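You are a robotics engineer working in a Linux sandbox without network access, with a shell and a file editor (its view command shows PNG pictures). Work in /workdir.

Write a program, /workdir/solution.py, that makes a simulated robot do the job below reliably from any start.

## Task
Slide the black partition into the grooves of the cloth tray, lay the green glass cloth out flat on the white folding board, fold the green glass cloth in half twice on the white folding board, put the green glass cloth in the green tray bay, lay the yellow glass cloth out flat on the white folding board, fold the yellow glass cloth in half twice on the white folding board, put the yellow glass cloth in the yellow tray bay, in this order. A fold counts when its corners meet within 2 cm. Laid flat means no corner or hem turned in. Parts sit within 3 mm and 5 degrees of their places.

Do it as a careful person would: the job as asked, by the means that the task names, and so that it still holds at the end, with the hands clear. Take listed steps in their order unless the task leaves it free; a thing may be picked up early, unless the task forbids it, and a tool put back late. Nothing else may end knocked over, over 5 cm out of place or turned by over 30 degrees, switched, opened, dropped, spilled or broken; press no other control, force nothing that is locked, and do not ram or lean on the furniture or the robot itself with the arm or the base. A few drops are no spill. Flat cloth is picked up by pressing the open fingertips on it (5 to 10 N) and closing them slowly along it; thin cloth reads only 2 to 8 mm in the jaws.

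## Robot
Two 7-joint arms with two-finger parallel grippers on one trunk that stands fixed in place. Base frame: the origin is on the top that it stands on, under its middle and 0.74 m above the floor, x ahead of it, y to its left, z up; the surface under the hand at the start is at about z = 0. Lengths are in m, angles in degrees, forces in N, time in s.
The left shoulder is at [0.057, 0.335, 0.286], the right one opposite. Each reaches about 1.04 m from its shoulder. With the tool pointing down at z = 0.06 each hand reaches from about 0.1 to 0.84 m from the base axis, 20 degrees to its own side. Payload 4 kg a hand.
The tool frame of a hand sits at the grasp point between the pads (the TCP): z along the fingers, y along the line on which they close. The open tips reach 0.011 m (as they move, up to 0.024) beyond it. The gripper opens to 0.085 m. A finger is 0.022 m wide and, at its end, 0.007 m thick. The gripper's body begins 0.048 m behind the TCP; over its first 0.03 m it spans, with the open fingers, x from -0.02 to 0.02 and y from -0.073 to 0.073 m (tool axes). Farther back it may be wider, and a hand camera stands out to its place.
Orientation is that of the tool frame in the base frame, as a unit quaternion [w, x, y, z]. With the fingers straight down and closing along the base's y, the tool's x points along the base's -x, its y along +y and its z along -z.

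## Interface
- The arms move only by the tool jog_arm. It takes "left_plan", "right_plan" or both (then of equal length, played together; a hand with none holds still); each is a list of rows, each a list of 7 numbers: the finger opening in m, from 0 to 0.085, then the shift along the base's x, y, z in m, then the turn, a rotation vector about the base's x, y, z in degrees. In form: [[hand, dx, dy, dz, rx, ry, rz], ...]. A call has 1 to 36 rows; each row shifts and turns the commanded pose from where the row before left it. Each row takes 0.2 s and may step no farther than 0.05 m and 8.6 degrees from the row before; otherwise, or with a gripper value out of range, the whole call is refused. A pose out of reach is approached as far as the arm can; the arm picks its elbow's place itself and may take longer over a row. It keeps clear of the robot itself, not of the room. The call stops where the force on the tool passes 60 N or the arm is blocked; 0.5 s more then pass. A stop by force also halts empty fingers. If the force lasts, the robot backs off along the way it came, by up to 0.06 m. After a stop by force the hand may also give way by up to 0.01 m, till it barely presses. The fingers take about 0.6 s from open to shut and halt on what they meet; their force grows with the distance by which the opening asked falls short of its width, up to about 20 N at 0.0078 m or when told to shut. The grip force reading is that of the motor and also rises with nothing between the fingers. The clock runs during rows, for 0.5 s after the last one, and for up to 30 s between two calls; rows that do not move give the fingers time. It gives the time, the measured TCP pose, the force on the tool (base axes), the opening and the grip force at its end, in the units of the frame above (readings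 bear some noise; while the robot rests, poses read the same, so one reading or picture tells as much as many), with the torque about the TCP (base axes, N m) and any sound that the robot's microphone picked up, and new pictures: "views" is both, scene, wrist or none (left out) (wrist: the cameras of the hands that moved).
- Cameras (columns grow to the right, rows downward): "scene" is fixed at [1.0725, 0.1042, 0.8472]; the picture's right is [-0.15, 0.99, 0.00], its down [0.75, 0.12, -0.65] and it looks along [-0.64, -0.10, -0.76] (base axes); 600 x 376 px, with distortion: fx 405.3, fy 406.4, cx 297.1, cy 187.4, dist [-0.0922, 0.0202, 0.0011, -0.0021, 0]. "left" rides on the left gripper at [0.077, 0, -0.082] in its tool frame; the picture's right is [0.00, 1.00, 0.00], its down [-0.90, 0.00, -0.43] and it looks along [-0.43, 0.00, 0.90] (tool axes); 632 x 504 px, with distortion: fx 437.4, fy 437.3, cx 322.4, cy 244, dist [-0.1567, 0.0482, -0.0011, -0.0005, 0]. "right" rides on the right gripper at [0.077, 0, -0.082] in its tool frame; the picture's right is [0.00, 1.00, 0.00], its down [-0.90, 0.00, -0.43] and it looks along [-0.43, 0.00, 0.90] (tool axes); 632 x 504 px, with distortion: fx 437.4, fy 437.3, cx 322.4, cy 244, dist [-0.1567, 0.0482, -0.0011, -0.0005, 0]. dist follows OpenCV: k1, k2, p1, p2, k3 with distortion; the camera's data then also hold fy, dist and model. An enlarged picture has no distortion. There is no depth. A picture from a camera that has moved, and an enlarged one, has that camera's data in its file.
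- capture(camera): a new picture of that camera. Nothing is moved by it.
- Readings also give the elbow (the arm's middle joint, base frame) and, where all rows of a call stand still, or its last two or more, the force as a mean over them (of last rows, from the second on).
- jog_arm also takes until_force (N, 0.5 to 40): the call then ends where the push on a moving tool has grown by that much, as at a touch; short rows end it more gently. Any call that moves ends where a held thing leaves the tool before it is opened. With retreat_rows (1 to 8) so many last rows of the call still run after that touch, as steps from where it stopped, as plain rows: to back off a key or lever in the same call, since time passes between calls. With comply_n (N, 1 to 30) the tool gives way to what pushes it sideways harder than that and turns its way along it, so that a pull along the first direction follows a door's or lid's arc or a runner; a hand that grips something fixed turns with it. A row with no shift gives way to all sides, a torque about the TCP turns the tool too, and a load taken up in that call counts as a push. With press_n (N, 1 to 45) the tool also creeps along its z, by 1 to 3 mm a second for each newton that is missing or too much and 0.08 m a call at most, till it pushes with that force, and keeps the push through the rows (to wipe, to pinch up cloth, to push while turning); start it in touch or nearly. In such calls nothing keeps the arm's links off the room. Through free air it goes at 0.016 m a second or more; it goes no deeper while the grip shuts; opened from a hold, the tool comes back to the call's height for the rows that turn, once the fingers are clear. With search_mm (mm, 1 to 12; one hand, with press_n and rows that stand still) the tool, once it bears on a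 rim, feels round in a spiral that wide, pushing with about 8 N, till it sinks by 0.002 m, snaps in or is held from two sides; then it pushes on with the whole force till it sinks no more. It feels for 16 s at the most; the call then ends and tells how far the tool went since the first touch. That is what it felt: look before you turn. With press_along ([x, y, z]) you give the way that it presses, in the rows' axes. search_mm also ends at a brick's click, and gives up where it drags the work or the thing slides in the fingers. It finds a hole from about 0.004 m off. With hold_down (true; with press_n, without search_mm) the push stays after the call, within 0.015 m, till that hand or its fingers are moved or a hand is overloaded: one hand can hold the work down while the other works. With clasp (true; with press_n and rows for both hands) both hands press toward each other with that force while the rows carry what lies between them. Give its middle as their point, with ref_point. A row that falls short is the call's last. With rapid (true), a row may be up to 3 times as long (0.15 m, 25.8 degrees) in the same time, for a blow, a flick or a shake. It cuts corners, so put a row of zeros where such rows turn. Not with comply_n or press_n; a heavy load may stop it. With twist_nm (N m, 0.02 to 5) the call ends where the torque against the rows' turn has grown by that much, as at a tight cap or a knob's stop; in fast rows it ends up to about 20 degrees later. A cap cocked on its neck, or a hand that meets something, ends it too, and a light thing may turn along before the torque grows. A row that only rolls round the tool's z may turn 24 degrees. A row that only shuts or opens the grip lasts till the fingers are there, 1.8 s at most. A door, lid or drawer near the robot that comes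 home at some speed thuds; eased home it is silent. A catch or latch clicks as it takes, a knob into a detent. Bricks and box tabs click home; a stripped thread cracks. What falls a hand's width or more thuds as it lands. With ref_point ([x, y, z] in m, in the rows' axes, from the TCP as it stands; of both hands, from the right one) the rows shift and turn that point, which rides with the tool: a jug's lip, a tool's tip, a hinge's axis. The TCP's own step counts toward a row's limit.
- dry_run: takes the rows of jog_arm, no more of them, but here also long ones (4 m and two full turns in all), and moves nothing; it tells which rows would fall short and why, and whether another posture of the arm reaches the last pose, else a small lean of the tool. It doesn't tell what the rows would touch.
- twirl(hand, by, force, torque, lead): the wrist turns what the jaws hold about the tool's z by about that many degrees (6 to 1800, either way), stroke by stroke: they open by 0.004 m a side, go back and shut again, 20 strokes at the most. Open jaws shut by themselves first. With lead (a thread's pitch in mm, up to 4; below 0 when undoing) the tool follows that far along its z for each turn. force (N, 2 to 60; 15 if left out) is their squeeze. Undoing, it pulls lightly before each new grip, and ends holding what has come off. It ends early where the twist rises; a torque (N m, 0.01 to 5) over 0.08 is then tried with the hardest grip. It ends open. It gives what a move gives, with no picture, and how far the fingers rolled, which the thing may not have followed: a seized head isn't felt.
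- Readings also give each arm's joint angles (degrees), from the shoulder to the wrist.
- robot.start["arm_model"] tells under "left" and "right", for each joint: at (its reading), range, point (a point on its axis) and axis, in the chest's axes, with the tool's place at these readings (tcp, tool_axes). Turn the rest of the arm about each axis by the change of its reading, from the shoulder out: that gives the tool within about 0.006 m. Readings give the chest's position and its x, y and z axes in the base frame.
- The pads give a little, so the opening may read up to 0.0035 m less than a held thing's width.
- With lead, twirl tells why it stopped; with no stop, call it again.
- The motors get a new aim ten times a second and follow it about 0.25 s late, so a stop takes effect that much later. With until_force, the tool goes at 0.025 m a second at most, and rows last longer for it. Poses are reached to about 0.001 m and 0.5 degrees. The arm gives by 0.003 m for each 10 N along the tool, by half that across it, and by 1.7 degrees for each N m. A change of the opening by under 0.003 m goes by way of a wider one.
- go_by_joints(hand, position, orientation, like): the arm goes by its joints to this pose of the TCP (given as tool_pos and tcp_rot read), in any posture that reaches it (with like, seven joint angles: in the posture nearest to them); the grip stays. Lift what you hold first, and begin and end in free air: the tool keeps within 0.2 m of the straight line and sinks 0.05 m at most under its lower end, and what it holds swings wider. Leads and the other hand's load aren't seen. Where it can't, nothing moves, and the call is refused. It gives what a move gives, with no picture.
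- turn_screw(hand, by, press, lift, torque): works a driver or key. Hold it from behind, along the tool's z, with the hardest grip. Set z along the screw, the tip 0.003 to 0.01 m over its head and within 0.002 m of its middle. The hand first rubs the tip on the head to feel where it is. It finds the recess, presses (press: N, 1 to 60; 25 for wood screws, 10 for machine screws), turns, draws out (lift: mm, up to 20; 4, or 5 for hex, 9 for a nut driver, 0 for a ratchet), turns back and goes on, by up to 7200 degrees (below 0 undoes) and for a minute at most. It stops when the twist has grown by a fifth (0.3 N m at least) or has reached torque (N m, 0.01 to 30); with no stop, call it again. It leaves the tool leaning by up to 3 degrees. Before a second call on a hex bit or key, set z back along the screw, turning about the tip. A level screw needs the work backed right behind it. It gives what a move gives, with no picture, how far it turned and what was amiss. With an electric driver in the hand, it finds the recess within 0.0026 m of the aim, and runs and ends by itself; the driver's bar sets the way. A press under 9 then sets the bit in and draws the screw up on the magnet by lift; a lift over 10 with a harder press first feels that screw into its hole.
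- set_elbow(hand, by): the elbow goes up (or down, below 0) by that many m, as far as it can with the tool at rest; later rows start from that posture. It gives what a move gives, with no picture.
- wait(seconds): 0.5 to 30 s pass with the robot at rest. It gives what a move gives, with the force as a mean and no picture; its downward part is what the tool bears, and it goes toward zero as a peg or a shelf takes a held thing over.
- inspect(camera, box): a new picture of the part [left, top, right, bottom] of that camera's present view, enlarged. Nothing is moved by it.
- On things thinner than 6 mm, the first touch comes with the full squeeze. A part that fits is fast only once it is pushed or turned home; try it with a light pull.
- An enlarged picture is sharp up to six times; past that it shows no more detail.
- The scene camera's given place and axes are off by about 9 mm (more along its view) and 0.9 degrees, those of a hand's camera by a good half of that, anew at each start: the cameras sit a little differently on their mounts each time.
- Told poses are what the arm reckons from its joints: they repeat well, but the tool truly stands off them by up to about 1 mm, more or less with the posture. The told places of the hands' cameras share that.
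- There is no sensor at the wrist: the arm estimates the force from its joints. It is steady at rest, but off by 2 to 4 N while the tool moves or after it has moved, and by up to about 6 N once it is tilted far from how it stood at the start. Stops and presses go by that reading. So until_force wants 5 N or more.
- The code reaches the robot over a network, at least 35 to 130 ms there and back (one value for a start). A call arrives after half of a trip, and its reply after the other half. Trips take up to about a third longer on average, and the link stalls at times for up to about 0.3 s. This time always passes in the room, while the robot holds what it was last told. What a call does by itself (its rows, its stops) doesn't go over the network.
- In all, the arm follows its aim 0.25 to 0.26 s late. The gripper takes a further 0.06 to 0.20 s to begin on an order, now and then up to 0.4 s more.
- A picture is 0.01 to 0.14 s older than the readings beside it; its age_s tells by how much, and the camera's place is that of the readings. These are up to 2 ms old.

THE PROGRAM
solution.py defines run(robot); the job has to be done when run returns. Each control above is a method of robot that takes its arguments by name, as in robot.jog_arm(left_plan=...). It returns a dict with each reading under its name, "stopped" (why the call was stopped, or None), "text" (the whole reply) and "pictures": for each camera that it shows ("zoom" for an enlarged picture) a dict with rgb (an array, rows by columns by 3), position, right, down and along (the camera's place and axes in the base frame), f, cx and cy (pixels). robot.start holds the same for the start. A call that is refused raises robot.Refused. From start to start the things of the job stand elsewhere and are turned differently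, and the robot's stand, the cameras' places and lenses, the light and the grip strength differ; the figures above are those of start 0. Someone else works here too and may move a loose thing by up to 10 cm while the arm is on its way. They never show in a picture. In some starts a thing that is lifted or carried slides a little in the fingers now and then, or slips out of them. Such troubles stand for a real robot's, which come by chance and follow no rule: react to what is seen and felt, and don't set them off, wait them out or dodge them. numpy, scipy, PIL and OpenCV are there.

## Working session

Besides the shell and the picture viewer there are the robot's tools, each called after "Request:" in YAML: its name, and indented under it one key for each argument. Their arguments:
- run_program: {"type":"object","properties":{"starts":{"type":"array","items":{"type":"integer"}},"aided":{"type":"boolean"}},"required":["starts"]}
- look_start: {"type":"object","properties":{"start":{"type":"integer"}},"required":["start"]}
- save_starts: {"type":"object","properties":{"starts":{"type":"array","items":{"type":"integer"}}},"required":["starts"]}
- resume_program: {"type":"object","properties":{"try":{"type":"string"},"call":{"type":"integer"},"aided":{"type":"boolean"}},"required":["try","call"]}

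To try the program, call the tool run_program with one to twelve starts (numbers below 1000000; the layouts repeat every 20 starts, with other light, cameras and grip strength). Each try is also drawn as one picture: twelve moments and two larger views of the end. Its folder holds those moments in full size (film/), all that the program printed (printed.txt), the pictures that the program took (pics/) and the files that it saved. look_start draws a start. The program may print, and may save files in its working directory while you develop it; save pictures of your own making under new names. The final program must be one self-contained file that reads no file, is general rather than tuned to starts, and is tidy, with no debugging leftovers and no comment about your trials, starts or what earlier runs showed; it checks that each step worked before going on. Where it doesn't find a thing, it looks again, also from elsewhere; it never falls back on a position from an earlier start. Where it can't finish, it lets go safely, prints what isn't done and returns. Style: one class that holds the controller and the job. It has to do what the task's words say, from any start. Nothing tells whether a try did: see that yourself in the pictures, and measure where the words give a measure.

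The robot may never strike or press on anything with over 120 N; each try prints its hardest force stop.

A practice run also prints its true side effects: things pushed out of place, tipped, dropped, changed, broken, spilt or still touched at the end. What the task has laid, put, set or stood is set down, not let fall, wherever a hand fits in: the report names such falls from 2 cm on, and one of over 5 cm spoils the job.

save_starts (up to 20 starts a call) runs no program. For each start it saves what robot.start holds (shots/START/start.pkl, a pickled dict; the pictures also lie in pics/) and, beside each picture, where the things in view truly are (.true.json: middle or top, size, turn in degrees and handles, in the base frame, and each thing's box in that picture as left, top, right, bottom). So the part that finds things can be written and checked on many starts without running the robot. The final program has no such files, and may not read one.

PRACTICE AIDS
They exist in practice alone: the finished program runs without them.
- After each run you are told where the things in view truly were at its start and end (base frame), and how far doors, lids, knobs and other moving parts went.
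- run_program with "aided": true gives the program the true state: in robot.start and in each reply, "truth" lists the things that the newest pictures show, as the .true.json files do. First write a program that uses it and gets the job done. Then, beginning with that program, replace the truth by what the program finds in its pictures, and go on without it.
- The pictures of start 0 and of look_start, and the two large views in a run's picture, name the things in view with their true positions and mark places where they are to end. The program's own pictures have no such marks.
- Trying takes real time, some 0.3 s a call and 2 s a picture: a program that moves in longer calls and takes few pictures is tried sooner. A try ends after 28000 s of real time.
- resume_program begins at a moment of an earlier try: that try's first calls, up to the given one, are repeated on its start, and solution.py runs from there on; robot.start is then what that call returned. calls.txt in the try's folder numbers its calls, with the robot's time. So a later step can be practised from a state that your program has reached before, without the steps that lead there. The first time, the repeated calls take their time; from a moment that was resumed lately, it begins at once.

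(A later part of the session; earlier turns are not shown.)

```bash
cd /workdir/dev; cat p4_clothsee.py p5_clothmove.py
```

```text
    # ---------------------------------------------------------------- seeing a cloth

    def surface(self, xy):
        """Height of the board or the table at this place."""
        return BOARD[2] if np.all(np.abs(self.within(self.board, xy)) < np.array(BOARD[:2]) / 2) else 0.0

    @staticmethod
    def filled(polygon, box, cell, shape):
        """The cells of a map that this polygon covers."""
        return cv2.fillPoly(np.zeros(shape, np.uint8), [np.int32(np.round((np.array(polygon) - [box[0], box[2]])[:, ::-1] / cell))], 1) > 0

    def cloth_map(self, pic, colour, box, z, cell):
        """Maps of where the picture shows this cloth, and of where it could show it; the tray is left out."""
        image, shown = self.top_view(pic, box, z, cell)
        shown &= ~self.filled(self.rectangle(self.tray, TRAY), box, cell, shown.shape)
        return self.coloured(image, colour) & shown, shown

    def outline(self, pic, colour, z=BOARD[2] + 0.0015):
        """The cloth's outline, counterclockwise with a point every millimetre; None where it is not seen."""
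        cell = 0.001
        mask = self.cloth_map(pic, colour, TABLE, z, cell)[0].astype(np.uint8)
        mask = cv2.morphologyEx(mask, cv2.MORPH_OPEN, cv2.getStructuringElement(cv2.MORPH_CROSS, (3, 3)))
        contour = max(cv2.findContours(mask, cv2.RETR_EXTERNAL, cv2.CHAIN_APPROX_NONE)[0], key=cv2.contourArea, default=None)
        if contour is None or cv2.contourArea(contour) * cell ** 2 < 0.003:
            return None
        ring = gaussian_filter1d(contour[:, 0, ::-1] * cell + [TABLE[0], TABLE[2]], 1.0, axis=0, mode="wrap")
        ring = ring if cv2.contourArea(ring.astype(np.float32), True) > 0 else ring[::-1]
        ring = np.vstack([ring, ring[:1]])
        run = np.append(0, np.cumsum(np.linalg.norm(np.diff(ring, axis=0), axis=1)))
        return np.stack([np.interp(np.arange(0, run[-1], 0.001), run, c) for c in ring.T], 1)

    @staticmethod
    def cross(a, b):
        return a[..., 0] * b[..., 1] - a[..., 1] * b[..., 0]

    @classmethod
    def straight_run(cls, points, slack):
        """How many of these points keep near a straight line."""
        for count in range(12, len(points), 3):
            if np.abs(cls.cross(points[:count] - points[0], cls.unit(points[count] - points[0]))).max() > slack + 0.02 * count / 1000:
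                return count - 3
        return len(points)

    @classmethod
    def corners(cls, ring):
        """The outline's corners: tip, the way in, both legs (ways and straight lengths), angle and bluntness."""
        ahead, behind = np.roll(ring, -12, 0) - ring, np.roll(ring, 12, 0) - ring
        angles = np.degrees(np.arctan2(cls.cross(ahead, behind), np.sum(ahead * behind, 1))) % 360
        found = []
        for k in np.flatnonzero((angles < 140) & (angles == minimum_filter1d(angles, 21, mode="wrap"))):
            sides = [ring[(k + sense * np.arange(3, min(320, len(ring) // 2))) % len(ring)] for sense in (1, -1)]
            lengths = np.array([cls.straight_run(side, 0.0015) for side in sides])
            ends = [side[:min(length, 30)] for side, length in zip(sides, lengths)]
            legs = np.array([cls.unit(end[len(end) // 2:].mean(0) - end[:len(end) // 2].mean(0)) for end in ends])
            if cls.cross(*legs) < 0.2:
                continue
            tip = ends[0].mean(0) + legs[0] * cls.cross(ends[1].mean(0) - ends[0].mean(0), legs[1]) / cls.cross(*legs)
            found.append(SimpleNamespace(tip=tip, inward=cls.unit(legs.sum(0)), legs=legs, lengths=(lengths + 3) / 1000, index=k,
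                                         angle=np.degrees(np.arccos(legs[0] @ legs[1])), blunt=np.linalg.norm(ring - tip, axis=1).min()))
        for corner in found:
            corner.merit = (np.exp(-((corner.angle - 88) / 20) ** 2) * np.exp(-(max(corner.blunt - 0.002, 0) / 0.002) ** 2)
                            * np.sqrt(min(corner.lengths.min(), 0.06) / 0.06))
        return sorted(found, key=lambda corner: -corner.merit)

    @classmethod
    def quad(cls, ring):
        """For a four-sided outline: where its sides meet (counterclockwise), and how far the cloth falls short of each place."""
        box = cv2.boxPoints(cv2.minAreaRect(ring.astype(np.float32)))
        tips = []
        for k in np.sort([np.linalg.norm(ring - corner, axis=1).argmin() for corner in box]):
            sides = [ring[(k + sense * np.arange(18, 60)) % len(ring)] for sense in (1, -1)]
            legs = [cls.unit(side[21:].mean(0) - side[:21].mean(0)) for side in sides]
            tips.append(sides[0].mean(0) + legs[0] * cls.cross(sides[1].mean(0) - sides[0].mean(0), legs[1]) / max(cls.cross(*legs), 0.5))
        return np.array(tips), np.array([np.linalg.norm(ring - tip, axis=1).min() for tip in tips])

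    @staticmethod
    def cover(ring):
        """The share of a whole cloth's area that lies within this outline."""
        return cv2.contourArea(ring.astype(np.float32)) / CLOTH ** 2

    def in_view(self, pic, points, margin=0.006):
        """Which of these places the picture shows together with their surroundings."""
        around = np.asarray(points)[:, None] + margin * np.array([[1, 0], [0, 1], [-1, 0], [0, -1]])
        return self.unhidden(pic, self.project(pic, np.concatenate([around, np.full_like(around[..., :1], BOARD[2])], -1))).all(1)

    def sight(self, pic, colour, centre):
        """What a picture shows of the cloth near this place: its outline, its corners, and whether that is all of it."""
        ring = self.outline(pic, colour, self.surface(centre) + 0.0015)
        if ring is None:
            return None
        return SimpleNamespace(colour=colour, ring=ring, centre=(ring.min(0) + ring.max(0)) / 2, cover=self.cover(ring),
                               corners=[c for c in self.corners(ring) if self.in_view(pic, [c.tip], 0.012)[0]],
                               whole=self.in_view(pic, ring).all())

    def find_cloth(self, colour):
        """Looks at the whole cloth with a hand's camera."""
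        ring, seen = self.outline(self.picture("scene"), colour), None
        for _ in range(4):
            if ring is None:
                ring = self.search(lambda pic: self.outline(pic, colour), colour + " cloth")
            near = (ring.min(0) + ring.max(0)) / 2
            if seen is None and np.abs(self.within(self.board, near)).max() < 0.1:
                near = self.board[:2]
            on_board = self.within(self.board, near)[1] > -BOARD[1] / 2
            hand, height, slant = ("left", 0.5, 21) if on_board else ("right", 0.38, 17)
            seen = self.sight(self.view(hand, near, height, SIDE[hand] * 5, slant), colour, near)
            if seen and seen.whole:
                break
            ring = seen.ring if seen else None
        if seen is None:
            raise RuntimeError("the %s cloth was not found" % colour)
        return seen

    def overlook(self, colour):
        """Looks at the cloth on the board with the scene camera, while a hand may be holding it."""
        self.park()
        return self.sight(self.close_up(self.board, (0.42, 0.46)), colour, self.board[:2])

    def agreement(self, hand, place, seen):
        """The share of the surroundings of this place that the hand's camera shows as they were seen before."""
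        box = (place[0] - 0.06, place[0] + 0.06, place[1] - 0.06, place[1] + 0.06)
        mask, shown = self.cloth_map(self.picture(hand), seen.colour, box, self.surface(place) + 0.0015, 0.002)
        expected = self.filled(seen.ring, box, 0.002, mask.shape) & shown
        return (mask & expected).sum() / max((mask | expected).sum(), 1)

    def lopsidedness(self, hand, colour, inward):
        """By how much the cloth reaches farther to one side of the ridge that this hand holds than to the other."""
        tips, pic = self.tips(hand)[:2], self.picture(hand)
        out = np.arange(-0.15, 0.1505, 0.001)
        lines = tips + np.linspace(0.012, 0.028, 9)[:, None, None] * inward + out[:, None] * self.way(self.heading(inward) + 90)
        pixels = self.project(pic, np.concatenate([lines, np.full_like(lines[..., :1], BOARD[2] + 0.002)], -1))
        on_cloth = out[self.coloured(cv2.remap(pic["rgb"], pixels, None, cv2.INTER_LINEAR).astype(np.float32), colour).mean(0) > 0.5]
        return abs(on_cloth.min() + on_cloth.max()) if len(on_cloth) else CLOTH

    # ---------------------------------------------------------------- handling a cloth

    def spot(self, hand, place, way, stay=True, then=0.0):
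        """A place at which a hand closes along this way, with a yaw that leaves room for a turn by so much.

        With stay, the finger to which the way points stays where it lands and the other comes to it."""
        options = self.wrap(self.heading(way) - 90, 180) + 180 * np.arange(-2, 3)
        yaw = min(options, key=lambda option: max(abs(SIDE[hand] * y - 145) for y in (option, option + then)))
        return SimpleNamespace(place=place, yaw=yaw, stay=self.unit(way) * stay)

    def has_room(self, hand, spot, opening=BITE):
        """Whether the hand reaches this spot and its fingers, so far open, come down clear of the tray and the stand."""
        pose = self.by_tips(hand, np.append(spot.place, 0.005), spot.yaw, way=self.way(spot.yaw))
        span = spot.place + np.linspace(-1, 1, 7)[:, None] * (opening / 2 + 0.015) * self.way(spot.yaw + 90)
        gaps = [(np.abs(self.within(frame, span)) - np.array(size[:2]) / 2).max(1).min()
                for frame, size in ((self.tray, TRAY), (self.stand, STAND))]
        return np.hypot(*pose[4:]) < 28 and min(gaps) > 0.016 and spot.place[0] > 0.17 and SIDE[hand] * spot.place[1] > -0.22

    def splay(self, places):
        """For hands at these places, the leans that keep their wrists and cameras apart."""
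        middle = np.mean(list(places.values()), 0)
        return {h: self.unit(middle - place) * np.clip(320 * (0.1 - np.linalg.norm(middle - place)), 0, 16) for h, place in places.items()}

    def touching(self, spots):
        """The poses in which the fingertips nearly touch at these spots."""
        leans = self.splay({h: spot.place for h, spot in spots.items()})
        return {h: self.by_tips(h, np.append(spot.place, self.surface(spot.place) + 0.004), spot.yaw, leans[h], self.way(spot.yaw))
                for h, spot in spots.items()}

    def land(self, spots, opening, seen):
        """Brings the fingertips down to their spots, unless the cloth turns out not to lie as it was seen."""
        self.grip.update({h: opening for h in spots})
        down = self.touching(spots)
        return (self.travel({h: pose + [0, 0, 0.055, 0, 0, 0] for h, pose in down.items()}, height=0.1, rest=2)
                and all(self.agreement(h, spot.place, seen) > 0.5 for h, spot in spots.items())
                and (self.move({h: [pose] for h, pose in down.items()}, step=0.025) or not self.now["stopped"]))

    def press(self, drifts, openings, force=6.0, turn=0.0):
        """Presses the fingertips down, then takes the jaws through these openings while each hand drifts and turns so far."""
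        rows = len(openings)
        self.jog({h: [[self.grip[h]] + [0] * 6] * 4 + [[width, *np.divide(drift, rows), 0, 0, 0, turn / rows] for width in openings]
                  for h, drift in drifts.items()}, press_n=force)
        for h in drifts:
            self.grip[h], self.pressed[h] = openings[-1], force

    def pinch(self, spots, seen, opening=BITE):
        """Pinches cloth up: gathers it to a ridge while pressing, eases off, and shuts on the ridge."""
        if not (all(self.has_room(h, spot, opening) for h, spot in spots.items()) and self.land(spots, opening, seen)):
            return False
        gathered = 0.016
        self.press({h: spot.stay * (opening - gathered) / 2 for h, spot in spots.items()}, [(opening + gathered) / 2, gathered])
        self.lift(spots, 0.0016)
        self.set_grip(spots, 0.0, 1)
        for h, spot in spots.items():
            self.load[h] = SimpleNamespace(cloth=True, opening=opening, stay=spot.stay @ self.way(spot.yaw + 90))
        self.lift(spots, 0.02, step=0.01)
        return all(self.holds(h) for h in spots)

    def inward(self, hand):
        """The way from a pinching hand to the finger that stayed; nothing if both moved."""
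        return self.load[hand].stay * self.way(self.where(hand)[3] + 90)

    def put_down(self, hands=HANDS):
        """Sets pinched cloth down and opens the fingers while they press, which draws the ridge flat again.

        The fingers come down slanting inward, so that the loose tip is wiped outward and not under."""
        hands = [h for h in hands if self.load[h]]
        if not hands:
            return
        if max(self.tips(h)[2] for h in hands) > 0.06:
            if not any(self.holds(h) for h in hands):
                return self.let_go(hands, 0.03)
            self.carry([self.together(hands, self.at(self.board, -0.05, 0), 0.035)], step=0.025)
        inward = {h: self.inward(h) for h in hands}
        spots = {h: SimpleNamespace(place=self.tips(h)[:2] + self.sweep * inward[h], yaw=self.where(h)[3]) for h in hands}
        self.move({h: [pose] for h, pose in self.touching(spots).items()}, step=0.012)
        opening = max(self.load[h].opening for h in hands) + 0.004
        self.press({h: -inward[h] * (opening / 2 + self.sweep + self.overdraw) for h in hands}, np.linspace(0, opening, 5)[1:])
        self.load.update({h: None for h in hands})
        self.lift(hands, 0.06)

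    def together(self, hands, middle, z, turn=0.0, tilt=(0.0, 0.0), wider=0.0):
        """Poses that take the hands as one: the middle of their fingertips to this place, turned about it and tilted."""
        centre = np.mean([self.tips(h)[:2] for h in hands], 0)
        arms = {h: self.tips(h)[:2] - centre for h in hands}
        places = {h: middle + self.way(self.heading(arm) + turn) * (np.linalg.norm(arm) + wider / 2) for h, arm in arms.items()}
        leans = self.splay(places)
        return {h: self.by_tips(h, np.append(places[h], z), self.where(h)[3] + turn, leans[h] + tilt) for h in hands}

    def carry(self, stations, **options):
        """Takes the hands through these stations; tells whether they still hold the cloth."""
        self.move({h: [station[h] for station in stations] for h in stations[0]}, **options)
        return all(self.holds(h) for h in stations[0])

    def hang(self, hands, place, z, turn=0.0):
        """Lifts the cloth off and brings it over this place."""
        start = np.mean([self.tips(h)[:2] for h in hands], 0)
        return self.carry([self.together(hands, start + (place - start) * gone, z * high, turn * gone)
                           for gone, high in ((0.1, 0.5), (0.3, 0.9), (0.65, 1), (1, 1))], step=0.035, rest=1)

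    def drape(self, hands, end, z, tilt=0.0):
        """Trails the hanging cloth down until the fingertips are at this place and height."""
        start = np.mean([self.tips(h) for h in hands], 0)
        back = self.unit(start[:2] - end)
        return self.carry([self.together(hands, start[:2] + (end - start[:2]) * gone, z + (start[2] - z) * high, 0, back * tilt * gone)
                           for gone, high in ((0.27, 0.8), (0.55, 0.54), (0.82, 0.23), (1, 0))], step=0.025)

    def draw_over_edge(self, hands, length, end, z, tilt=0.0):
        """Lets the end of the hanging cloth down past the table's far edge and draws the cloth back over it.

        The edge wipes the trailing corners straight. The fingertips end at this (x, y) of the board."""
        if self.edge is None:
            return self.drape(hands, self.at(self.board, *end), z, tilt)
        start = self.within(self.board, np.mean([self.tips(h) for h in hands], 0))
        beyond = self.edge + 0.025 + 0.12 * length
        path = [(beyond, length + 0.03), (beyond, 0.6 * length), (self.edge - 0.25 * length, 0.4 * length),
                (self.edge - 0.7 * length, max(0.22 * length, z)), (end[0], z)]
        return self.carry([self.together(hands, self.at(self.board, x, np.interp(x, (end[0], beyond), (end[1], start[1]))), height,
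                                         tilt=tilt * self.way(self.board[2])) for x, height in path], step=0.028)
```

```bash
cd /workdir/dev; cat p6_flat.py p7_fold.py p8_job.py
```

```text
    # ---------------------------------------------------------------- laying a cloth flat

    def corner_spot(self, hand, corner, then=0.0):
        """A pinch along a corner's diagonal, with both fingers on the cloth."""
        return self.spot(hand, corner.tip + 0.044 * corner.inward, corner.inward, then=then)

    def hem_spot(self, hand, seen, corner, leg, along, inset=0.012, **options):
        """A pinch along one of a corner's hems, so far from its tip."""
        ends = seen.ring[(corner.index + (1, -1)[leg] * (int(1000 * along) + np.array([-20, 20]))) % len(seen.ring)]
        way = self.unit(ends[1] - ends[0])
        return self.spot(hand, ends.mean(0) + inset * self.way(self.heading(way) + (90, -90)[leg]), way, **options)

    @staticmethod
    def lies_free(corner):
        """Whether a corner is a square one with long, straight hems, as a single layer has them."""
        return corner.merit > 0.4 and corner.lengths.min() > 0.08

    def grasp_spot(self, hand, seen, corner):
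        """A corner that lies free is taken along its diagonal, any other by its longer hem."""
        then = self.wrap(self.board[2] - self.heading(corner.inward))
        if self.lies_free(corner) or corner.lengths.max() < 0.045:
            return self.corner_spot(hand, corner, then)
        return self.hem_spot(hand, seen, corner, int(corner.lengths.argmax()), 0.043, then=then)

    def trail(self, hand):
        """Hangs the cloth from one hand and draws it out across the board, toward the robot."""
        side, yaw = SIDE[hand], self.where(hand)[3]
        goals = yaw + self.wrap(self.board[2] - self.heading(self.inward(hand))) + 360 * np.arange(-1, 2)
        goal = side * np.clip(min(side * goals, key=lambda y: abs(y - 180)), 60, 270)
        return (self.hang([hand], self.at(self.board, 0.12, side * 0.02), 0.36, goal - yaw)
                and self.draw_over_edge([hand], 0.33, (-0.145, side * 0.09), 0.032))

    def hang_across(self, x, y, z, span=0.0):
        """Hangs the cloth from both hands, side by side and at least this far apart, over this place of the board."""
        apart, top = (self.tips("left") - self.tips("right"))[:2], self.at(self.board, x, y)
        held = self.hang(HANDS, top, z, self.wrap(self.board[2] + 90 - self.heading(apart)))
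        if held and span > np.linalg.norm(apart) + 0.002:
            held = self.carry([self.together(HANDS, top, z, wider=min(span - np.linalg.norm(apart), 0.06))], step=0.005, until_force=6)
        return held

    def lay_by_corners(self, sense):
        """Lays the cloth, held at two neighbouring corners, on the middle of the board; sense is the way it is drawn along x."""
        if sense < 0 and self.hang_across(0.1, 0, 0.26, 0.18):
            self.draw_over_edge(HANDS, 0.23, (-0.078, 0), 0.032)
        if sense > 0 and self.hang_across(-0.2, 0, 0.26, 0.18):
            self.drape(HANDS, self.at(self.board, 0.09, 0), 0.032)
        self.put_down()

    def lay_by_pair(self, seen, corners, skip):
        """Takes the two best neighbouring corners and lays the cloth out by them; tells whether there were any."""
        options = []
        for a, b in itertools.permutations(corners, 2):
            hem = b.tip - a.tip
            if 0.215 < np.linalg.norm(hem) < 0.3 and min(a.legs[0] @ self.unit(hem), -b.legs[1] @ self.unit(hem)) > 0.88:
                for sense, ends in ((-1, (a, b)), (1, (b, a))):
                    turn = self.wrap(self.board[2] + sense * 90 - self.heading(hem))
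                    spots = {h: self.corner_spot(h, c, turn) for h, c in zip(HANDS, ends)}
                    if abs(turn) < 110 and all(self.has_room(h, spot) for h, spot in spots.items()):
                        worth = min(a.merit, 0.5) * min(b.merit, 0.5) - abs(turn) / 1200 - 0.12 * (sense > 0)
                        options.append((worth, sense, spots))
        if not options:
            return False
        options.sort(key=lambda option: -option[0])
        _, sense, spots = options[skip % min(len(options), 2)]
        if self.pinch(spots, seen):
            self.lay_by_corners(sense)
        self.put_down()
        return True

    def open_out(self, holder, seen, tail):
        """With one corner held and the opposite one trailing, gets hold of a neighbouring corner and lays the cloth out."""
        free, side = OTHER[holder], SIDE[holder]
        leg = int(np.argmax(side * tail.legs @ self.way(self.board[2] + 90)))
        spot = self.hem_spot(free, seen, tail, leg, np.clip(tail.lengths[leg] - 0.04, 0.06, 0.1), stay=False, then=-side * 90)
        if not (self.pinch({free: spot}, seen) and self.hang_across(-0.15, side * 0.015, 0.26)
                and self.drape(HANDS, self.at(self.board, 0.125, side * 0.015), 0.032)):
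            return
        self.put_down([free])
        held, seen = self.tips(holder)[:2], self.overlook(seen.colour)
        for corner in seen.corners if seen else []:
            away = self.within((*held, self.board[2]), corner.tip)
            if corner.merit > 0.2 and away[0] < -0.12 and 0.185 < np.linalg.norm(away) < 0.265:
                if self.pinch({free: self.corner_spot(free, corner, side * 60)}, seen):
                    self.lay_by_corners(-1)
                return

    def unfurl(self, seen, skip):
        """Trails the cloth by one corner after another until it hangs from a single one, then opens it out."""
        hand = "left" if self.within(self.board, seen.centre)[1] > 0 else "right"
        options = [(self.grasp_spot(hand, seen, c), self.lies_free(c)) for c in seen.corners]
        for point in sorted(seen.ring[::40], key=lambda p: np.linalg.norm(p - self.board[:2])):
            inward = self.unit(seen.centre - point)
            options.append((self.spot(hand, point + 0.044 * inward, inward), False))
        options = [option for option in options if self.has_room(hand, option[0])]
        if not options:
            raise RuntimeError("the %s cloth lies out of reach" % seen.colour)
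        spot, by_corner = options[skip % len(options)]
        for _ in range(4):
            if not (self.pinch({hand: spot}, seen) and self.trail(hand)):
                break
            held, seen = self.tips(hand)[:2], self.overlook(seen.colour)
            if not (seen and seen.corners):
                break
            tail = max(seen.corners, key=lambda c: (c.merit + 0.05) * np.exp(np.linalg.norm(c.tip - held) / 0.03))
            if self.opens(by_corner, tail, held):
                self.open_out(hand, seen, tail)
                break
            self.put_down()
            hand = OTHER[hand]
            spot, by_corner = self.grasp_spot(hand, seen, tail), self.lies_free(tail)
        self.put_down()

    def opens(self, by_corner, tail, held):
        return by_corner and self.lies_free(tail) and np.linalg.norm(tail.tip - held) > 0.275

    def square(self, seen):
        """The quad's corners (far right, far left, near left, near right), how far each is blunted, and the sides."""
        tips, short = self.quad(seen.ring)
        first = int(np.argmax(self.within(self.board, tips) @ [1, -1]))
        tips, short = np.roll(tips, -first, 0), np.roll(short, -first)
        return tips, short, np.linalg.norm(np.roll(tips, -1, 0) - tips, axis=1)

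    def four_corners(self, seen):
        """The corners of a cloth that lies nearly open, in the order of square(); one that is turned in has little merit."""
        tips, short, _ = self.square(seen)
        corners = []
        for k, tip in enumerate(tips):
            legs = np.array([self.unit(tips[(k + 1) % 4] - tip), self.unit(tips[k - 1] - tip)])
            blunt = SimpleNamespace(tip=tip, legs=legs, inward=self.unit(legs.sum(0)), merit=0.05)
            sharp = [c for c in seen.corners if np.linalg.norm(c.tip - tip) < 0.014 and c.merit > 0.2 and short[k] < 0.009]
            corners.append(sharp[0] if sharp else blunt)
        return corners

    def drag(self, seen, sense):
        """Pulls the cloth a little way by its far or its near corners, which draws out wrinkles and sets it straight."""
        tips = self.square(seen)[0]
        x = sense * (0.112 + max(sense * self.within(self.board, tips.mean(0))[0] + 0.018, 0.0))
        spots = {h: SimpleNamespace(place=tips[k] + 0.035 * self.unit(tips.mean(0) - tips[k]), yaw=SIDE[h] * 90)
                 for h, k in zip(HANDS, (1, 0) if sense > 0 else (2, 3))}
        if all(self.has_room(h, spot, 0.0) for h, spot in spots.items()) and self.land(spots, 0.0, seen):
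            self.press({h: self.at(self.board, x, SIDE[h] * 0.1135) - spot.place for h, spot in spots.items()}, [0.0] * 8, 5)
            self.lift(HANDS, 0.04)

    def lay_flat(self, colour):
        """Works on the cloth until it lies flat on the board; gives what was seen of it last."""
        drags = unfurled = stuck = 0
        before = None
        for _ in range(16):
            seen = self.find_cloth(colour)
            tips, short, sides = self.square(seen)
            local = self.within(self.board, tips)
            unchanged = before is not None and abs(seen.cover - before.cover) < 0.04 and np.linalg.norm(seen.centre - before.centre) < 0.03
            stuck, before = stuck + 1 if unchanged and not drags else 0, seen
            corners = [c for c in seen.corners if c.merit > 0.25]
            if seen.cover > 0.82 and sides.min() > 0.2:
                corners = self.four_corners(seen)
                clean = min(c.merit for c in corners) > 0.2 and np.abs(local).max() < 0.17
                slack = max(CLOTH - sides.min(), (1 - seen.cover) * CLOTH)
                if clean and slack < (0.01 if drags < 2 else 0.015):
                    return seen
                if drags < 2 and short.max() < 0.011 and sides.min() > 0.235 and (slack > 0.01 or not drags):
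                    far_slack = sides[2] - sides[0]
                    self.drag(seen, np.sign(far_slack) if abs(far_slack) > 0.006 and not drags else -1 if local[:, 0].mean() > 0 else 1)
                    drags += 1
                    continue
            drags = 0
            if not (seen.cover > 0.56 and self.lay_by_pair(seen, corners, stuck // 2)):
                self.unfurl(seen, unfurled // 2)
                unfurled += 1
        raise RuntimeError("the %s cloth could not be laid flat" % colour)

    # ---------------------------------------------------------------- folding and storing

    def crease_end(self, seen, a, b, out, inset):
        """The place just inside the outline, in the middle between corners a and b; out is the way out of the cloth."""
        frame = np.array([*(a + b) / 2, self.heading(out)])
        local = self.within(frame, seen.ring)
        return self.at(frame, np.median(local[(np.abs(local[:, 1]) < 0.015) & (local[:, 0] > -0.05), 0]) - inset, 0)

    def fold(self, seen, ends, yaws, inset):
        """Lifts the cloth by both ends of a middle line, so that its halves hang together, and lays it down doubled.

        ends names for each hand the two corners between which it pinches."""
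        tips = self.square(seen)[0]
        line = self.unit(tips[ends["left"]].mean(0) - tips[ends["right"]].mean(0))
        spots = {h: SimpleNamespace(place=self.crease_end(seen, *tips[ends[h]], SIDE[h] * line, inset),
                                    yaw=self.heading(line) + yaws[h], stay=np.zeros(2)) for h in HANDS}
        if (self.pinch(spots, seen) and self.lift(HANDS, 0.025, rest=1)
                and max(self.lopsidedness(h, seen.colour, -SIDE[h] * line) for h in HANDS) < 0.014
                and self.hang_across(0.1, 0, 0.165) and self.draw_over_edge(HANDS, CLOTH / 2, (-0.05, 0), 0.012, self.fold_tilt)):
            self.let_go(HANDS, 0.026)
            return True
        self.put_down()
        return False

    def fold_once(self, seen):
        return self.fold(seen, {"left": [1, 2], "right": [0, 3]}, {"left": 0, "right": -180}, 0.011)

    def fold_twice(self, seen):
        return self.fold(seen, {"left": [0, 1], "right": [2, 3]}, {"left": 180, "right": -180}, 0.02)

    def bay(self, colour):
        """The tray's x at the middle of this colour's bay."""
        return BAY_OFFSET if colour == "green" else -BAY_OFFSET

    def turn_to_tray(self, seen):
        """Presses on the folded cloth and slides it in front of its bay, turning its spine from the robot to the tray."""
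        tips = self.square(seen)[0]
        spine = self.heading(tips[2] + tips[3] - tips[0] - tips[1])
        turn = self.wrap(self.board[2] + 90 - spine)
        x = np.clip(self.within(self.board, self.at(self.tray, self.bay(seen.colour), 0))[0], -0.085, 0.085)
        spot = self.spot("left", tips.mean(0), self.way(spine + 45), then=turn)
        if not self.land({"left": spot}, 0.08, seen):
            return False
        self.press({"left": self.at(self.board, x, 0.03) - spot.place}, [0.08] * 14, 5, turn)
        self.lift(["left"], 0.05)
        return True

    def slide_into_bay(self, seen):
        """Takes the folded cloth at its spine, which faces the tray, and draws it over the wall into its bay."""
        tips = self.square(seen)[0]
        inward = self.unit(tips[0] + tips[3] - tips[1] - tips[2])
        turn = self.wrap(self.wrap(self.tray[2], 180) - 90 - self.heading(inward))
        spot = self.spot("left", (tips[1] + tips[2]) / 2 + 0.008 * inward, inward)
        if not (self.pinch({"left": spot}, seen, 0.06) and self.now["left_opening"] > self.spine_grip):
            self.put_down()
            return False
        frame = np.array([*self.at(self.tray, self.bay(seen.colour), 0), self.wrap(self.tray[2], 180)])
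        path = ((-0.17, 0.045, 5), (-0.135, 0.06, 15), (-0.05, 0.058, 25), (0.02, 0.035, 25), (0.052, 0.016, 15))
        held = self.carry([self.together(["left"], self.at(frame, 0, y), z, turn, -tilt * self.way(frame[2] + 90))
                           for y, z, tilt in path], step=0.02)
        self.let_go(["left"], 0.03)
        return held
    # ---------------------------------------------------------------- the job

    sweep, overdraw, fold_tilt, spine_grip = 0.02, 0.003, 30, 0.0031

    def free_hands(self):
        """Sets down whatever the hands hold."""
        for h in HANDS:
            if self.load[h] and not self.load[h].cloth:
                self.set_plate_down(h)
        self.put_down()

    def persist(self, step, tries, failure):
        """Repeats a step until it tells that it worked."""
        for _ in range(tries):
            worked = step()
            self.free_hands()
            if worked:
                return
        raise RuntimeError(failure)

    def extent(self, seen):
        """The sides, shorter first, of the smallest rectangle round the cloth."""
        return np.sort(cv2.minAreaRect(seen.ring.astype(np.float32))[1])

    def do_cloth(self, colour):
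        self.colour = colour
        self.persist(lambda: self.fold_once(self.lay_flat(colour)), 4, "fold 1")
        self.persist(lambda: self.fold_twice(self.find_cloth(colour)), 4, "fold 2")
        self.persist(lambda: self.turn_to_tray(self.find_cloth(colour)), 3, "turn")
        self.park(); self.follow_tray()
        self.persist(lambda: self.slide_into_bay(self.find_cloth(colour)), 4, "bay")
```

```bash
cd /workdir/dev; cat hooks.py; cat build.sh; cat e25.py; cat says.sh; cat tags2.py; cat lib.py; ls; ls /workdir; nproc
```

```text
import time, pickle, traceback
np.set_printoptions(precision=4, suppress=True, linewidth=220)
class Cap(BaseException): pass
class Dev(ClothJob):
    cap = 400; colour = 'green'
    def __init__(s, robot):
        outer = s
        class R:
            def __getattr__(_, n):
                v = getattr(robot, n)
                if not callable(v) or n == 'Refused': return v
                def call(**kw):
                    r = v(**kw)
                    if r.get('truth'): outer.truth = r['truth']; outer.known.update({t['name']: t for t in r['truth']})
                    if n in ('go_by_joints', 'set_elbow'): outer.log('STRAIGHTEN', n, kw['hand'])
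                    return r
                return call
        s.known = {t['name']: t for t in robot.start.get('truth') or []}
        super().__init__(R()); s.t0 = time.time(); s.f = open('log.txt', 'w'); s.npic = 0; s.truth = robot.start.get('truth')
    def log(s, *a): print('[%.0f t=%.1f]' % (time.time() - s.t0, s.now['clock']), *a, file=s.f, flush=True)
    def say(s, *a): s.log('SAY', *a)
    def jog(s, plans, **kw):
        if s.now['clock'] > s.cap and not any(s.load.values()): raise Cap()
        ok = super().jog(plans, **kw)
        extra = [l for l in s.now['text'].split('\n') if not l.startswith(('left_', 'right_', 'clock', 'chest', 'left joints', 'right joints', 'stops so far'))]
        if extra: s.log('NOTE', extra)
        s.log('  jog', len(next(iter(plans.values()))), {k: v for k, v in kw.items()}, *[(h[0], np.round(s.where(h), 3).tolist(), 'F', s.now[h + '_ft_force'], 'o', s.now[h + '_opening'], 'j7', s.now[h + '_joint angles'][6], 'el', np.round(s.now[h + '_elbow'], 2).tolist()) for h in plans])
        return ok
    def keep(s, pic):
        s.npic += 1; s.log('  pic', s.npic, pic['camera'])
        pickle.dump(dict(pic, rgb=cv2.imencode('.png', pic['rgb'])[1], truth=s.truth, poses={h: s.where(h) for h in HANDS}, grip=dict(s.grip), clock=s.now['clock'], board=s.board, tray=s.tray, stand=s.stand), open('p%03d.pkl' % s.npic, 'wb'))
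        return pic
    def picture(s, camera): return s.keep(super().picture(camera))
    def close_up(s, frame, size): return s.keep(super().close_up(frame, size))
    def thing(s, name): return next((x for n, x in s.known.items() if n.startswith(name)), {})
    def cloth(s, colour): return np.array(s.thing(colour + ' glass').get('own_corners', np.zeros((4, 3))))
    def index(s):
        return int(np.argmin(np.linalg.norm(np.array([[0.4802, 0.2546, 0.2382], [0.4202, 0.1865, 0.3305], [0.468, 0.2767, 0.3445], [0.4945, 0.2254, 0.2728], [0.4279, 0.1675, 0.2949], [0.5012, 0.377, 0.2919], [0.4601, 0.29, 0.2695], [0.4739, 0.2653, 0.2699], [0.4187, 0.19, 0.3294], [0.4681, 0.2763, 0.3357], [0.5351, 0.3089, 0.2658], [0.5138, 0.2662, 0.2611], [0.512, 0.297, 0.2786], [0.4216, 0.1838, 0.346], [0.4783, 0.2582, 0.2541], [0.4102, 0.2093, 0.3448], [0.4698, 0.2729, 0.2687], [0.4266, 0.1712, 0.2815], [0.5047, 0.2009, 0.2703], [0.4912, 0.2315, 0.2392]]) - s.robot.start['left_tool_pos'], axis=1)))
    def tag(s, name): s.log('TAG', name, s.npic)
    def note(s, name): s.close_up(s.board, (0.6, 0.7)); s.tag(name)
    def fit(s, model, guess, spread, spans):
        x, share = ClothJob.fit(model, guess, spread, spans); s.log('fit', x, round(share, 2)); return x, share
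    def calibrate(s):
        ok = super().calibrate()
        if s.known and s.board is not None: s.say('calib', ok, 'board', np.round((s.board[:2] - s.thing('white')['top'][:2]) * 1000, 1), 'tray', np.round((s.tray[:2] - s.thing('cloth tray')['centre'][:2]) * 1000, 1), 'edge', s.edge and round(s.edge, 3))
        return ok
    def find_partition(s):
        p = super().find_partition(); s.say('plate', p.frame, 'standing' if p.standing else 'tilt %.0f' % p.tilt, round(p.share, 2), s.thing('partition').get('centre')); return p
    def fit_partition(s):
        ok = super().fit_partition(); s.say('partition', ok, s.thing('partition').get('centre')); return ok
    def slide_in(s, shift):
        ok = super().slide_in(shift); s.say('slid', ok, s.now['left_opening']); return ok
    def sight(s, pic, colour, centre):
        s.tag('look'); s.last_seen = seen = super().sight(pic, colour, centre); return seen
    def agreement(s, hand, place, seen):
        a = super().agreement(hand, place, seen); s.log('agreement', hand, round(a, 2)); s.tag('hover')
        if a < 0.6: s.say('low agreement', round(a, 2))
        return a
    def pinch(s, spots, seen, *a):
        ok = super().pinch(spots, seen, *a); s.say('pinch' if ok else 'MISS', *['%s%.1f' % (h[0], 1000 * s.now[h + '_opening']) for h in spots]); return ok
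    def lopsidedness(s, *a):
        r = super().lopsidedness(*a); s.tag('ridge'); s.say('lop %.0f' % (r * 1000)); return r
    def opens(s, by_corner, tail, held):
        r = super().opens(by_corner, tail, held); s.say('tail d%.0f m%.2f a%.0f' % (1000 * np.linalg.norm(tail.tip - held), tail.merit, tail.angle), (tail.lengths * 1000).astype(int), 'OPEN' if r else ''); return r
    def lay_by_corners(s, sense): s.say('lay', sense); return super().lay_by_corners(sense)
    def drag(s, seen, sense): s.say('drag', sense); return super().drag(seen, sense)
    def find_cloth(s, colour):
        seen = super().find_cloth(colour); t = s.thing(colour + ' glass'); out = ['%s %.2f/%s' % (colour[0], seen.cover, t.get('lies_open'))]
        if seen.cover > 0.8:
            tips, short, sides = s.square(seen); out += [np.round(sides * 1000).astype(int), np.round(short * 1000).astype(int), np.round([c.merit for c in s.four_corners(seen)], 1)]
            if t: out += ['in', [int(1000 * cv2.pointPolygonTest(seen.ring.astype(np.float32), tuple(map(float, q)), True)) for q in (min(s.cloth(colour)[:, :2], key=lambda q: np.linalg.norm(q - tip)) for tip in tips)]]
        s.say(*out); return seen
    def gaps(s, name, seen=None):
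        c = s.cloth(s.colour); d = np.linalg.norm(c[:, None] - c[None], axis=2); ext = np.round(s.extent(seen) * 1000).astype(int) if seen else ''
        if name == 'fold1':
            k = 1 + int(np.argmin(d[0, 1:])); r = [i for i in range(1, 4) if i != k]
            pairs = [sorted(p, key=lambda i: c[i, 2]) for p in ((0, k), r)]
            s.say(name, ext, [np.round((c[b] - c[a]) * 1000).astype(int).tolist() for a, b in pairs])
        else:
            c = c[np.argsort(c[:, 2])]; s.say(name, ext, 'max %.0f' % (d.max() * 1000), np.round((c - c.mean(0)) * 1000).astype(int).tolist())
    def fold_twice(s, seen): s.gaps('fold1', seen); return super().fold_twice(seen)
    def turn_to_tray(s, seen): s.gaps('fold2', seen); return super().turn_to_tray(seen)
    def slide_into_bay(s, seen):
        s.gaps('turned', seen); ok = super().slide_into_bay(seen)
        if ok: s.view('left', s.at(s.tray, s.bay(seen.colour), 0), 0.3, 5); s.tag('look'); s.gaps('bay')
        return ok
def guarded(s, body):
    try: body(s); s.say('END')
    except Cap: s.say('CAP')
    except Exception as e: s.say('ERROR', repr(e)); s.log(traceback.format_exc())
#!/bin/bash
cd /workdir; cat dev/p[0-9]_*.py dev/hooks.py dev/$1.py > solution.py; python3 -m py_compile solution.py; date
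def body(s):
    i = s.index()
    s.persist(s.calibrate, 2, 'calib')
    if i in (0, 1, 2, 5):
        plate = s.find_partition(); s.stand = plate.frame; s.take_standing(plate.frame)
        if s.holds('left'):
            s.move({'left': [s.pose(s.at(s.board, (-0.05, 0.05, -0.1, 0)[i % 4], 0, 0.058), 90 + 15 * i, 25 * s.way(15 * i))]}, step=0.03)
        s.let_go(['left'], 0.05)
    s.persist(s.fit_partition, 4, 'partition')
    s.park(); s.close_up(s.tray, (0.5, 0.3)); s.follow_tray(); s.note('empty')
    s.holds = lambda h: True
    def fake(spots):
        s.grip.update({h: 0.0 for h in spots})
        s.say('at', s.travel({h: p + [0, 0, 0.03, 0, 0, 0] for h, p in s.touching(spots).items()}))
        for h, spot in spots.items(): s.load[h] = SimpleNamespace(cloth=True, opening=BITE, stay=spot.stay @ s.way(spot.yaw + 90))
    def done(): s.load = {h: None for h in HANDS}
    S = lambda x, y, yaw, stay=0: SimpleNamespace(place=s.at(s.board, x, y), yaw=yaw, stay=stay * s.way(yaw + 90))
    if i % 2:
        for h in HANDS:
            for yaw, stay in ((90, 1), (270, -1)):
                s.say('trail', h, yaw); fake({h: S(0.11, 0, SIDE[h] * yaw, SIDE[h] * stay)}); s.trail(h)
                f = OTHER[h]; s.say('open', round(s.where(h)[3]))
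                fake({f: s.spot(f, s.at(s.board, 0.09, SIDE[h] * 0.07), s.way(180 - SIDE[h] * 40), stay=False, then=-SIDE[h] * 90)})
                s.hang_across(-0.15, SIDE[h] * 0.015, 0.26); s.drape(HANDS, s.at(s.board, 0.125, SIDE[h] * 0.015), 0.032)
                s.load[f] = None; s.park(); s.note('apex')
                fake({f: s.spot(f, s.at(s.board, -0.04, SIDE[h] * 0.06), s.way(0), then=SIDE[h] * 60)})
                s.say('lay', round(s.where('left')[3]), round(s.where('right')[3])); s.hang_across(0.1, 0, 0.26, 0.18); s.draw_over_edge(HANDS, 0.23, (-0.078, 0), 0.032); done(); s.park()
    else:
        s.say('fold1'); fake({'left': S(0, 0.126, 90), 'right': S(0, -0.126, -90)})
        s.hang_across(0.1, 0, 0.165); s.draw_over_edge(HANDS, CLOTH / 2, (-0.05, 0), 0.012, 30); done(); s.park()
        s.say('fold2'); fake({'left': S(0.05, 0, 180), 'right': S(-0.047, 0, -180)}); s.note('fold2')
        s.hang_across(0.1, 0, 0.165); s.note('fold2'); s.draw_over_edge(HANDS, CLOTH / 2, (-0.05, 0), 0.012, 30); s.note('fold2'); done(); s.park()
        for side in (1, -1):
            s.say('side', side); a, b = (('left', 'right'), ('right', 'left'))[side < 0]
            fake({a: s.spot(a, s.at(s.board, 0.106, side * 0.106), np.array([-1, -side]), then=side * 90), b: s.spot(b, s.at(s.board, -0.106, side * 0.106), np.array([1, -side]), then=side * 90)})
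            s.hang_across(0.1, 0, 0.26, 0.18); s.draw_over_edge(HANDS, 0.23, (-0.078, 0), 0.032); done(); s.park()
def run(robot):
    s = Dev(robot); s.cap = 420; guarded(s, body)
#!/bin/bash
# usage: says.sh runnum [t0 [t1]]
for d in $(ls -d /workdir/runs/$1_start* | sort -V); do echo -n "== ${d##*start}: "; awk -v a=${2:-0} -v b=${3:-99999} '/ SAY | NOTE |STRAIGHTEN/{t=$2; sub(/t=/,"",t); sub(/\]/,"",t); if (t+0>=a && t+0<=b) {$1="";$2=int(t); print}}' $d/log.txt | grep -v "changed by as much" | sed 's/ SAY//; s/hand out of reach, approached as far as the arm can//; s/; the commanded pose is now the measured one//; s/  */ /g' | cut -c1-170 | tr '\n' ';'; echo; done
"""usage: tags2.py cols width tags t0 t1 runs...   top views for 'look' with true corners (size = height), raw pictures for the rest"""
from lib import *
J = job(); ims = []
cols, w, tags, t0, t1 = int(sys.argv[1]), int(sys.argv[2]), sys.argv[3].split(','), float(sys.argv[4]), float(sys.argv[5])
for R in sys.argv[6:]:
    R = '/workdir/runs/' + R
    for l in open(R + '/log.txt'):
        if ' TAG ' not in l: continue
        name, n = l.split()[-2:]
        t = float(l.split('t=')[1].split(']')[0])
        if name not in tags or not t0 <= t <= t1: continue
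        p = loadpic(R + '/p%03d.pkl' % int(n))
        if name.startswith('look'):
            J.board, J.tray = p['board'], p['tray']
            c = p['position'][:2] + J.way(p['poses'][p['camera']][3]) * p["position"][2] * 0.33
            box = (c[0] - 0.2, c[0] + 0.2, c[1] - 0.25, c[1] + 0.25); im = bgr(J.top_view(p, box, 0.005, 0.001)[0])
            px = lambda q: (int((q[1] - box[2]) * 1000), int((q[0] - box[0]) * 1000))
            for t in p['truth'] or []:
                for k, q in enumerate(t.get('own_corners', [])):
                    cv2.circle(im, px(q), 5, (255, 0, 255), 2); cv2.putText(im, str(k), (px(q)[0] + 6, px(q)[1]), 0, 0.6, (255, 0, 255), 2)
        else:
            im = bgr(p['rgb'])
            if p['camera'] == 'scene': im = np.ascontiguousarray(im[40:340, 120:495])
        cv2.putText(im, '%s:%s t%.0f' % (R.split('start')[1], n, p['clock']), (3, 22), 0, 0.7, (0, 0, 255), 2); ims.append(im)
mont(ims, '/workdir/pics/m.png', cols, w)
import pickle, glob, json, sys, os
import numpy as np, cv2
sys.path.insert(0, '/workdir/dev')
from mont import mont
np.set_printoptions(precision=4, suppress=True, linewidth=220)
exec(''.join(open(f).read() for f in sorted(glob.glob('/workdir/dev/p[0-9]_*.py'))))
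def loadpic(f):
    p = pickle.load(open(f, 'rb')); p['rgb'] = cv2.imdecode(p['rgb'], 1); return p
def truth0(R):
    s = int(R.rstrip('/').split('start')[1]) % 20
    return {t['name']: t for t in json.load(open(f'/workdir/shots/{s}/pics/000_scene.true.json'))['things']}
def job():
    class Rb: start = pickle.load(open('/workdir/shots/0/start.pkl', 'rb'))
    return ClothJob(Rb())
def bgr(im): return np.ascontiguousarray(np.clip(im, 0, 255).astype(np.uint8)[:, :, ::-1])
base.py
build.sh
cal_test.py
cs.py
e1.py
e10.py
e11.py
e12.py
e13.py
e14.py
e15.py
e16.py
e17.py
e18.py
e19.py
e2.py
e20.py
e21.py
e22.py
e23.py
e24.py
e25.py
e3.py
e4.py
e5.py
e6.py
e7.py
e8.py
e9.py
fold_view.py
heaps.py
hooks.py
kin.py
last.sh
lib.py
merit.py
mont.py
old033
old_p5.txt
p0_head.py
p1_motion.py
p2_see.py
p3_part.py
p4_clothsee.py
p5_clothmove.py
p6_flat.py
p7_fold.py
p8_job.py
pick.py
pinches.py
resume_state.py
says.sh
state.py
t.py
tags.py
tags2.py
v.sh
vis.py
__pycache__
dev
pics
runs
shots
solution.py
start0
2
```

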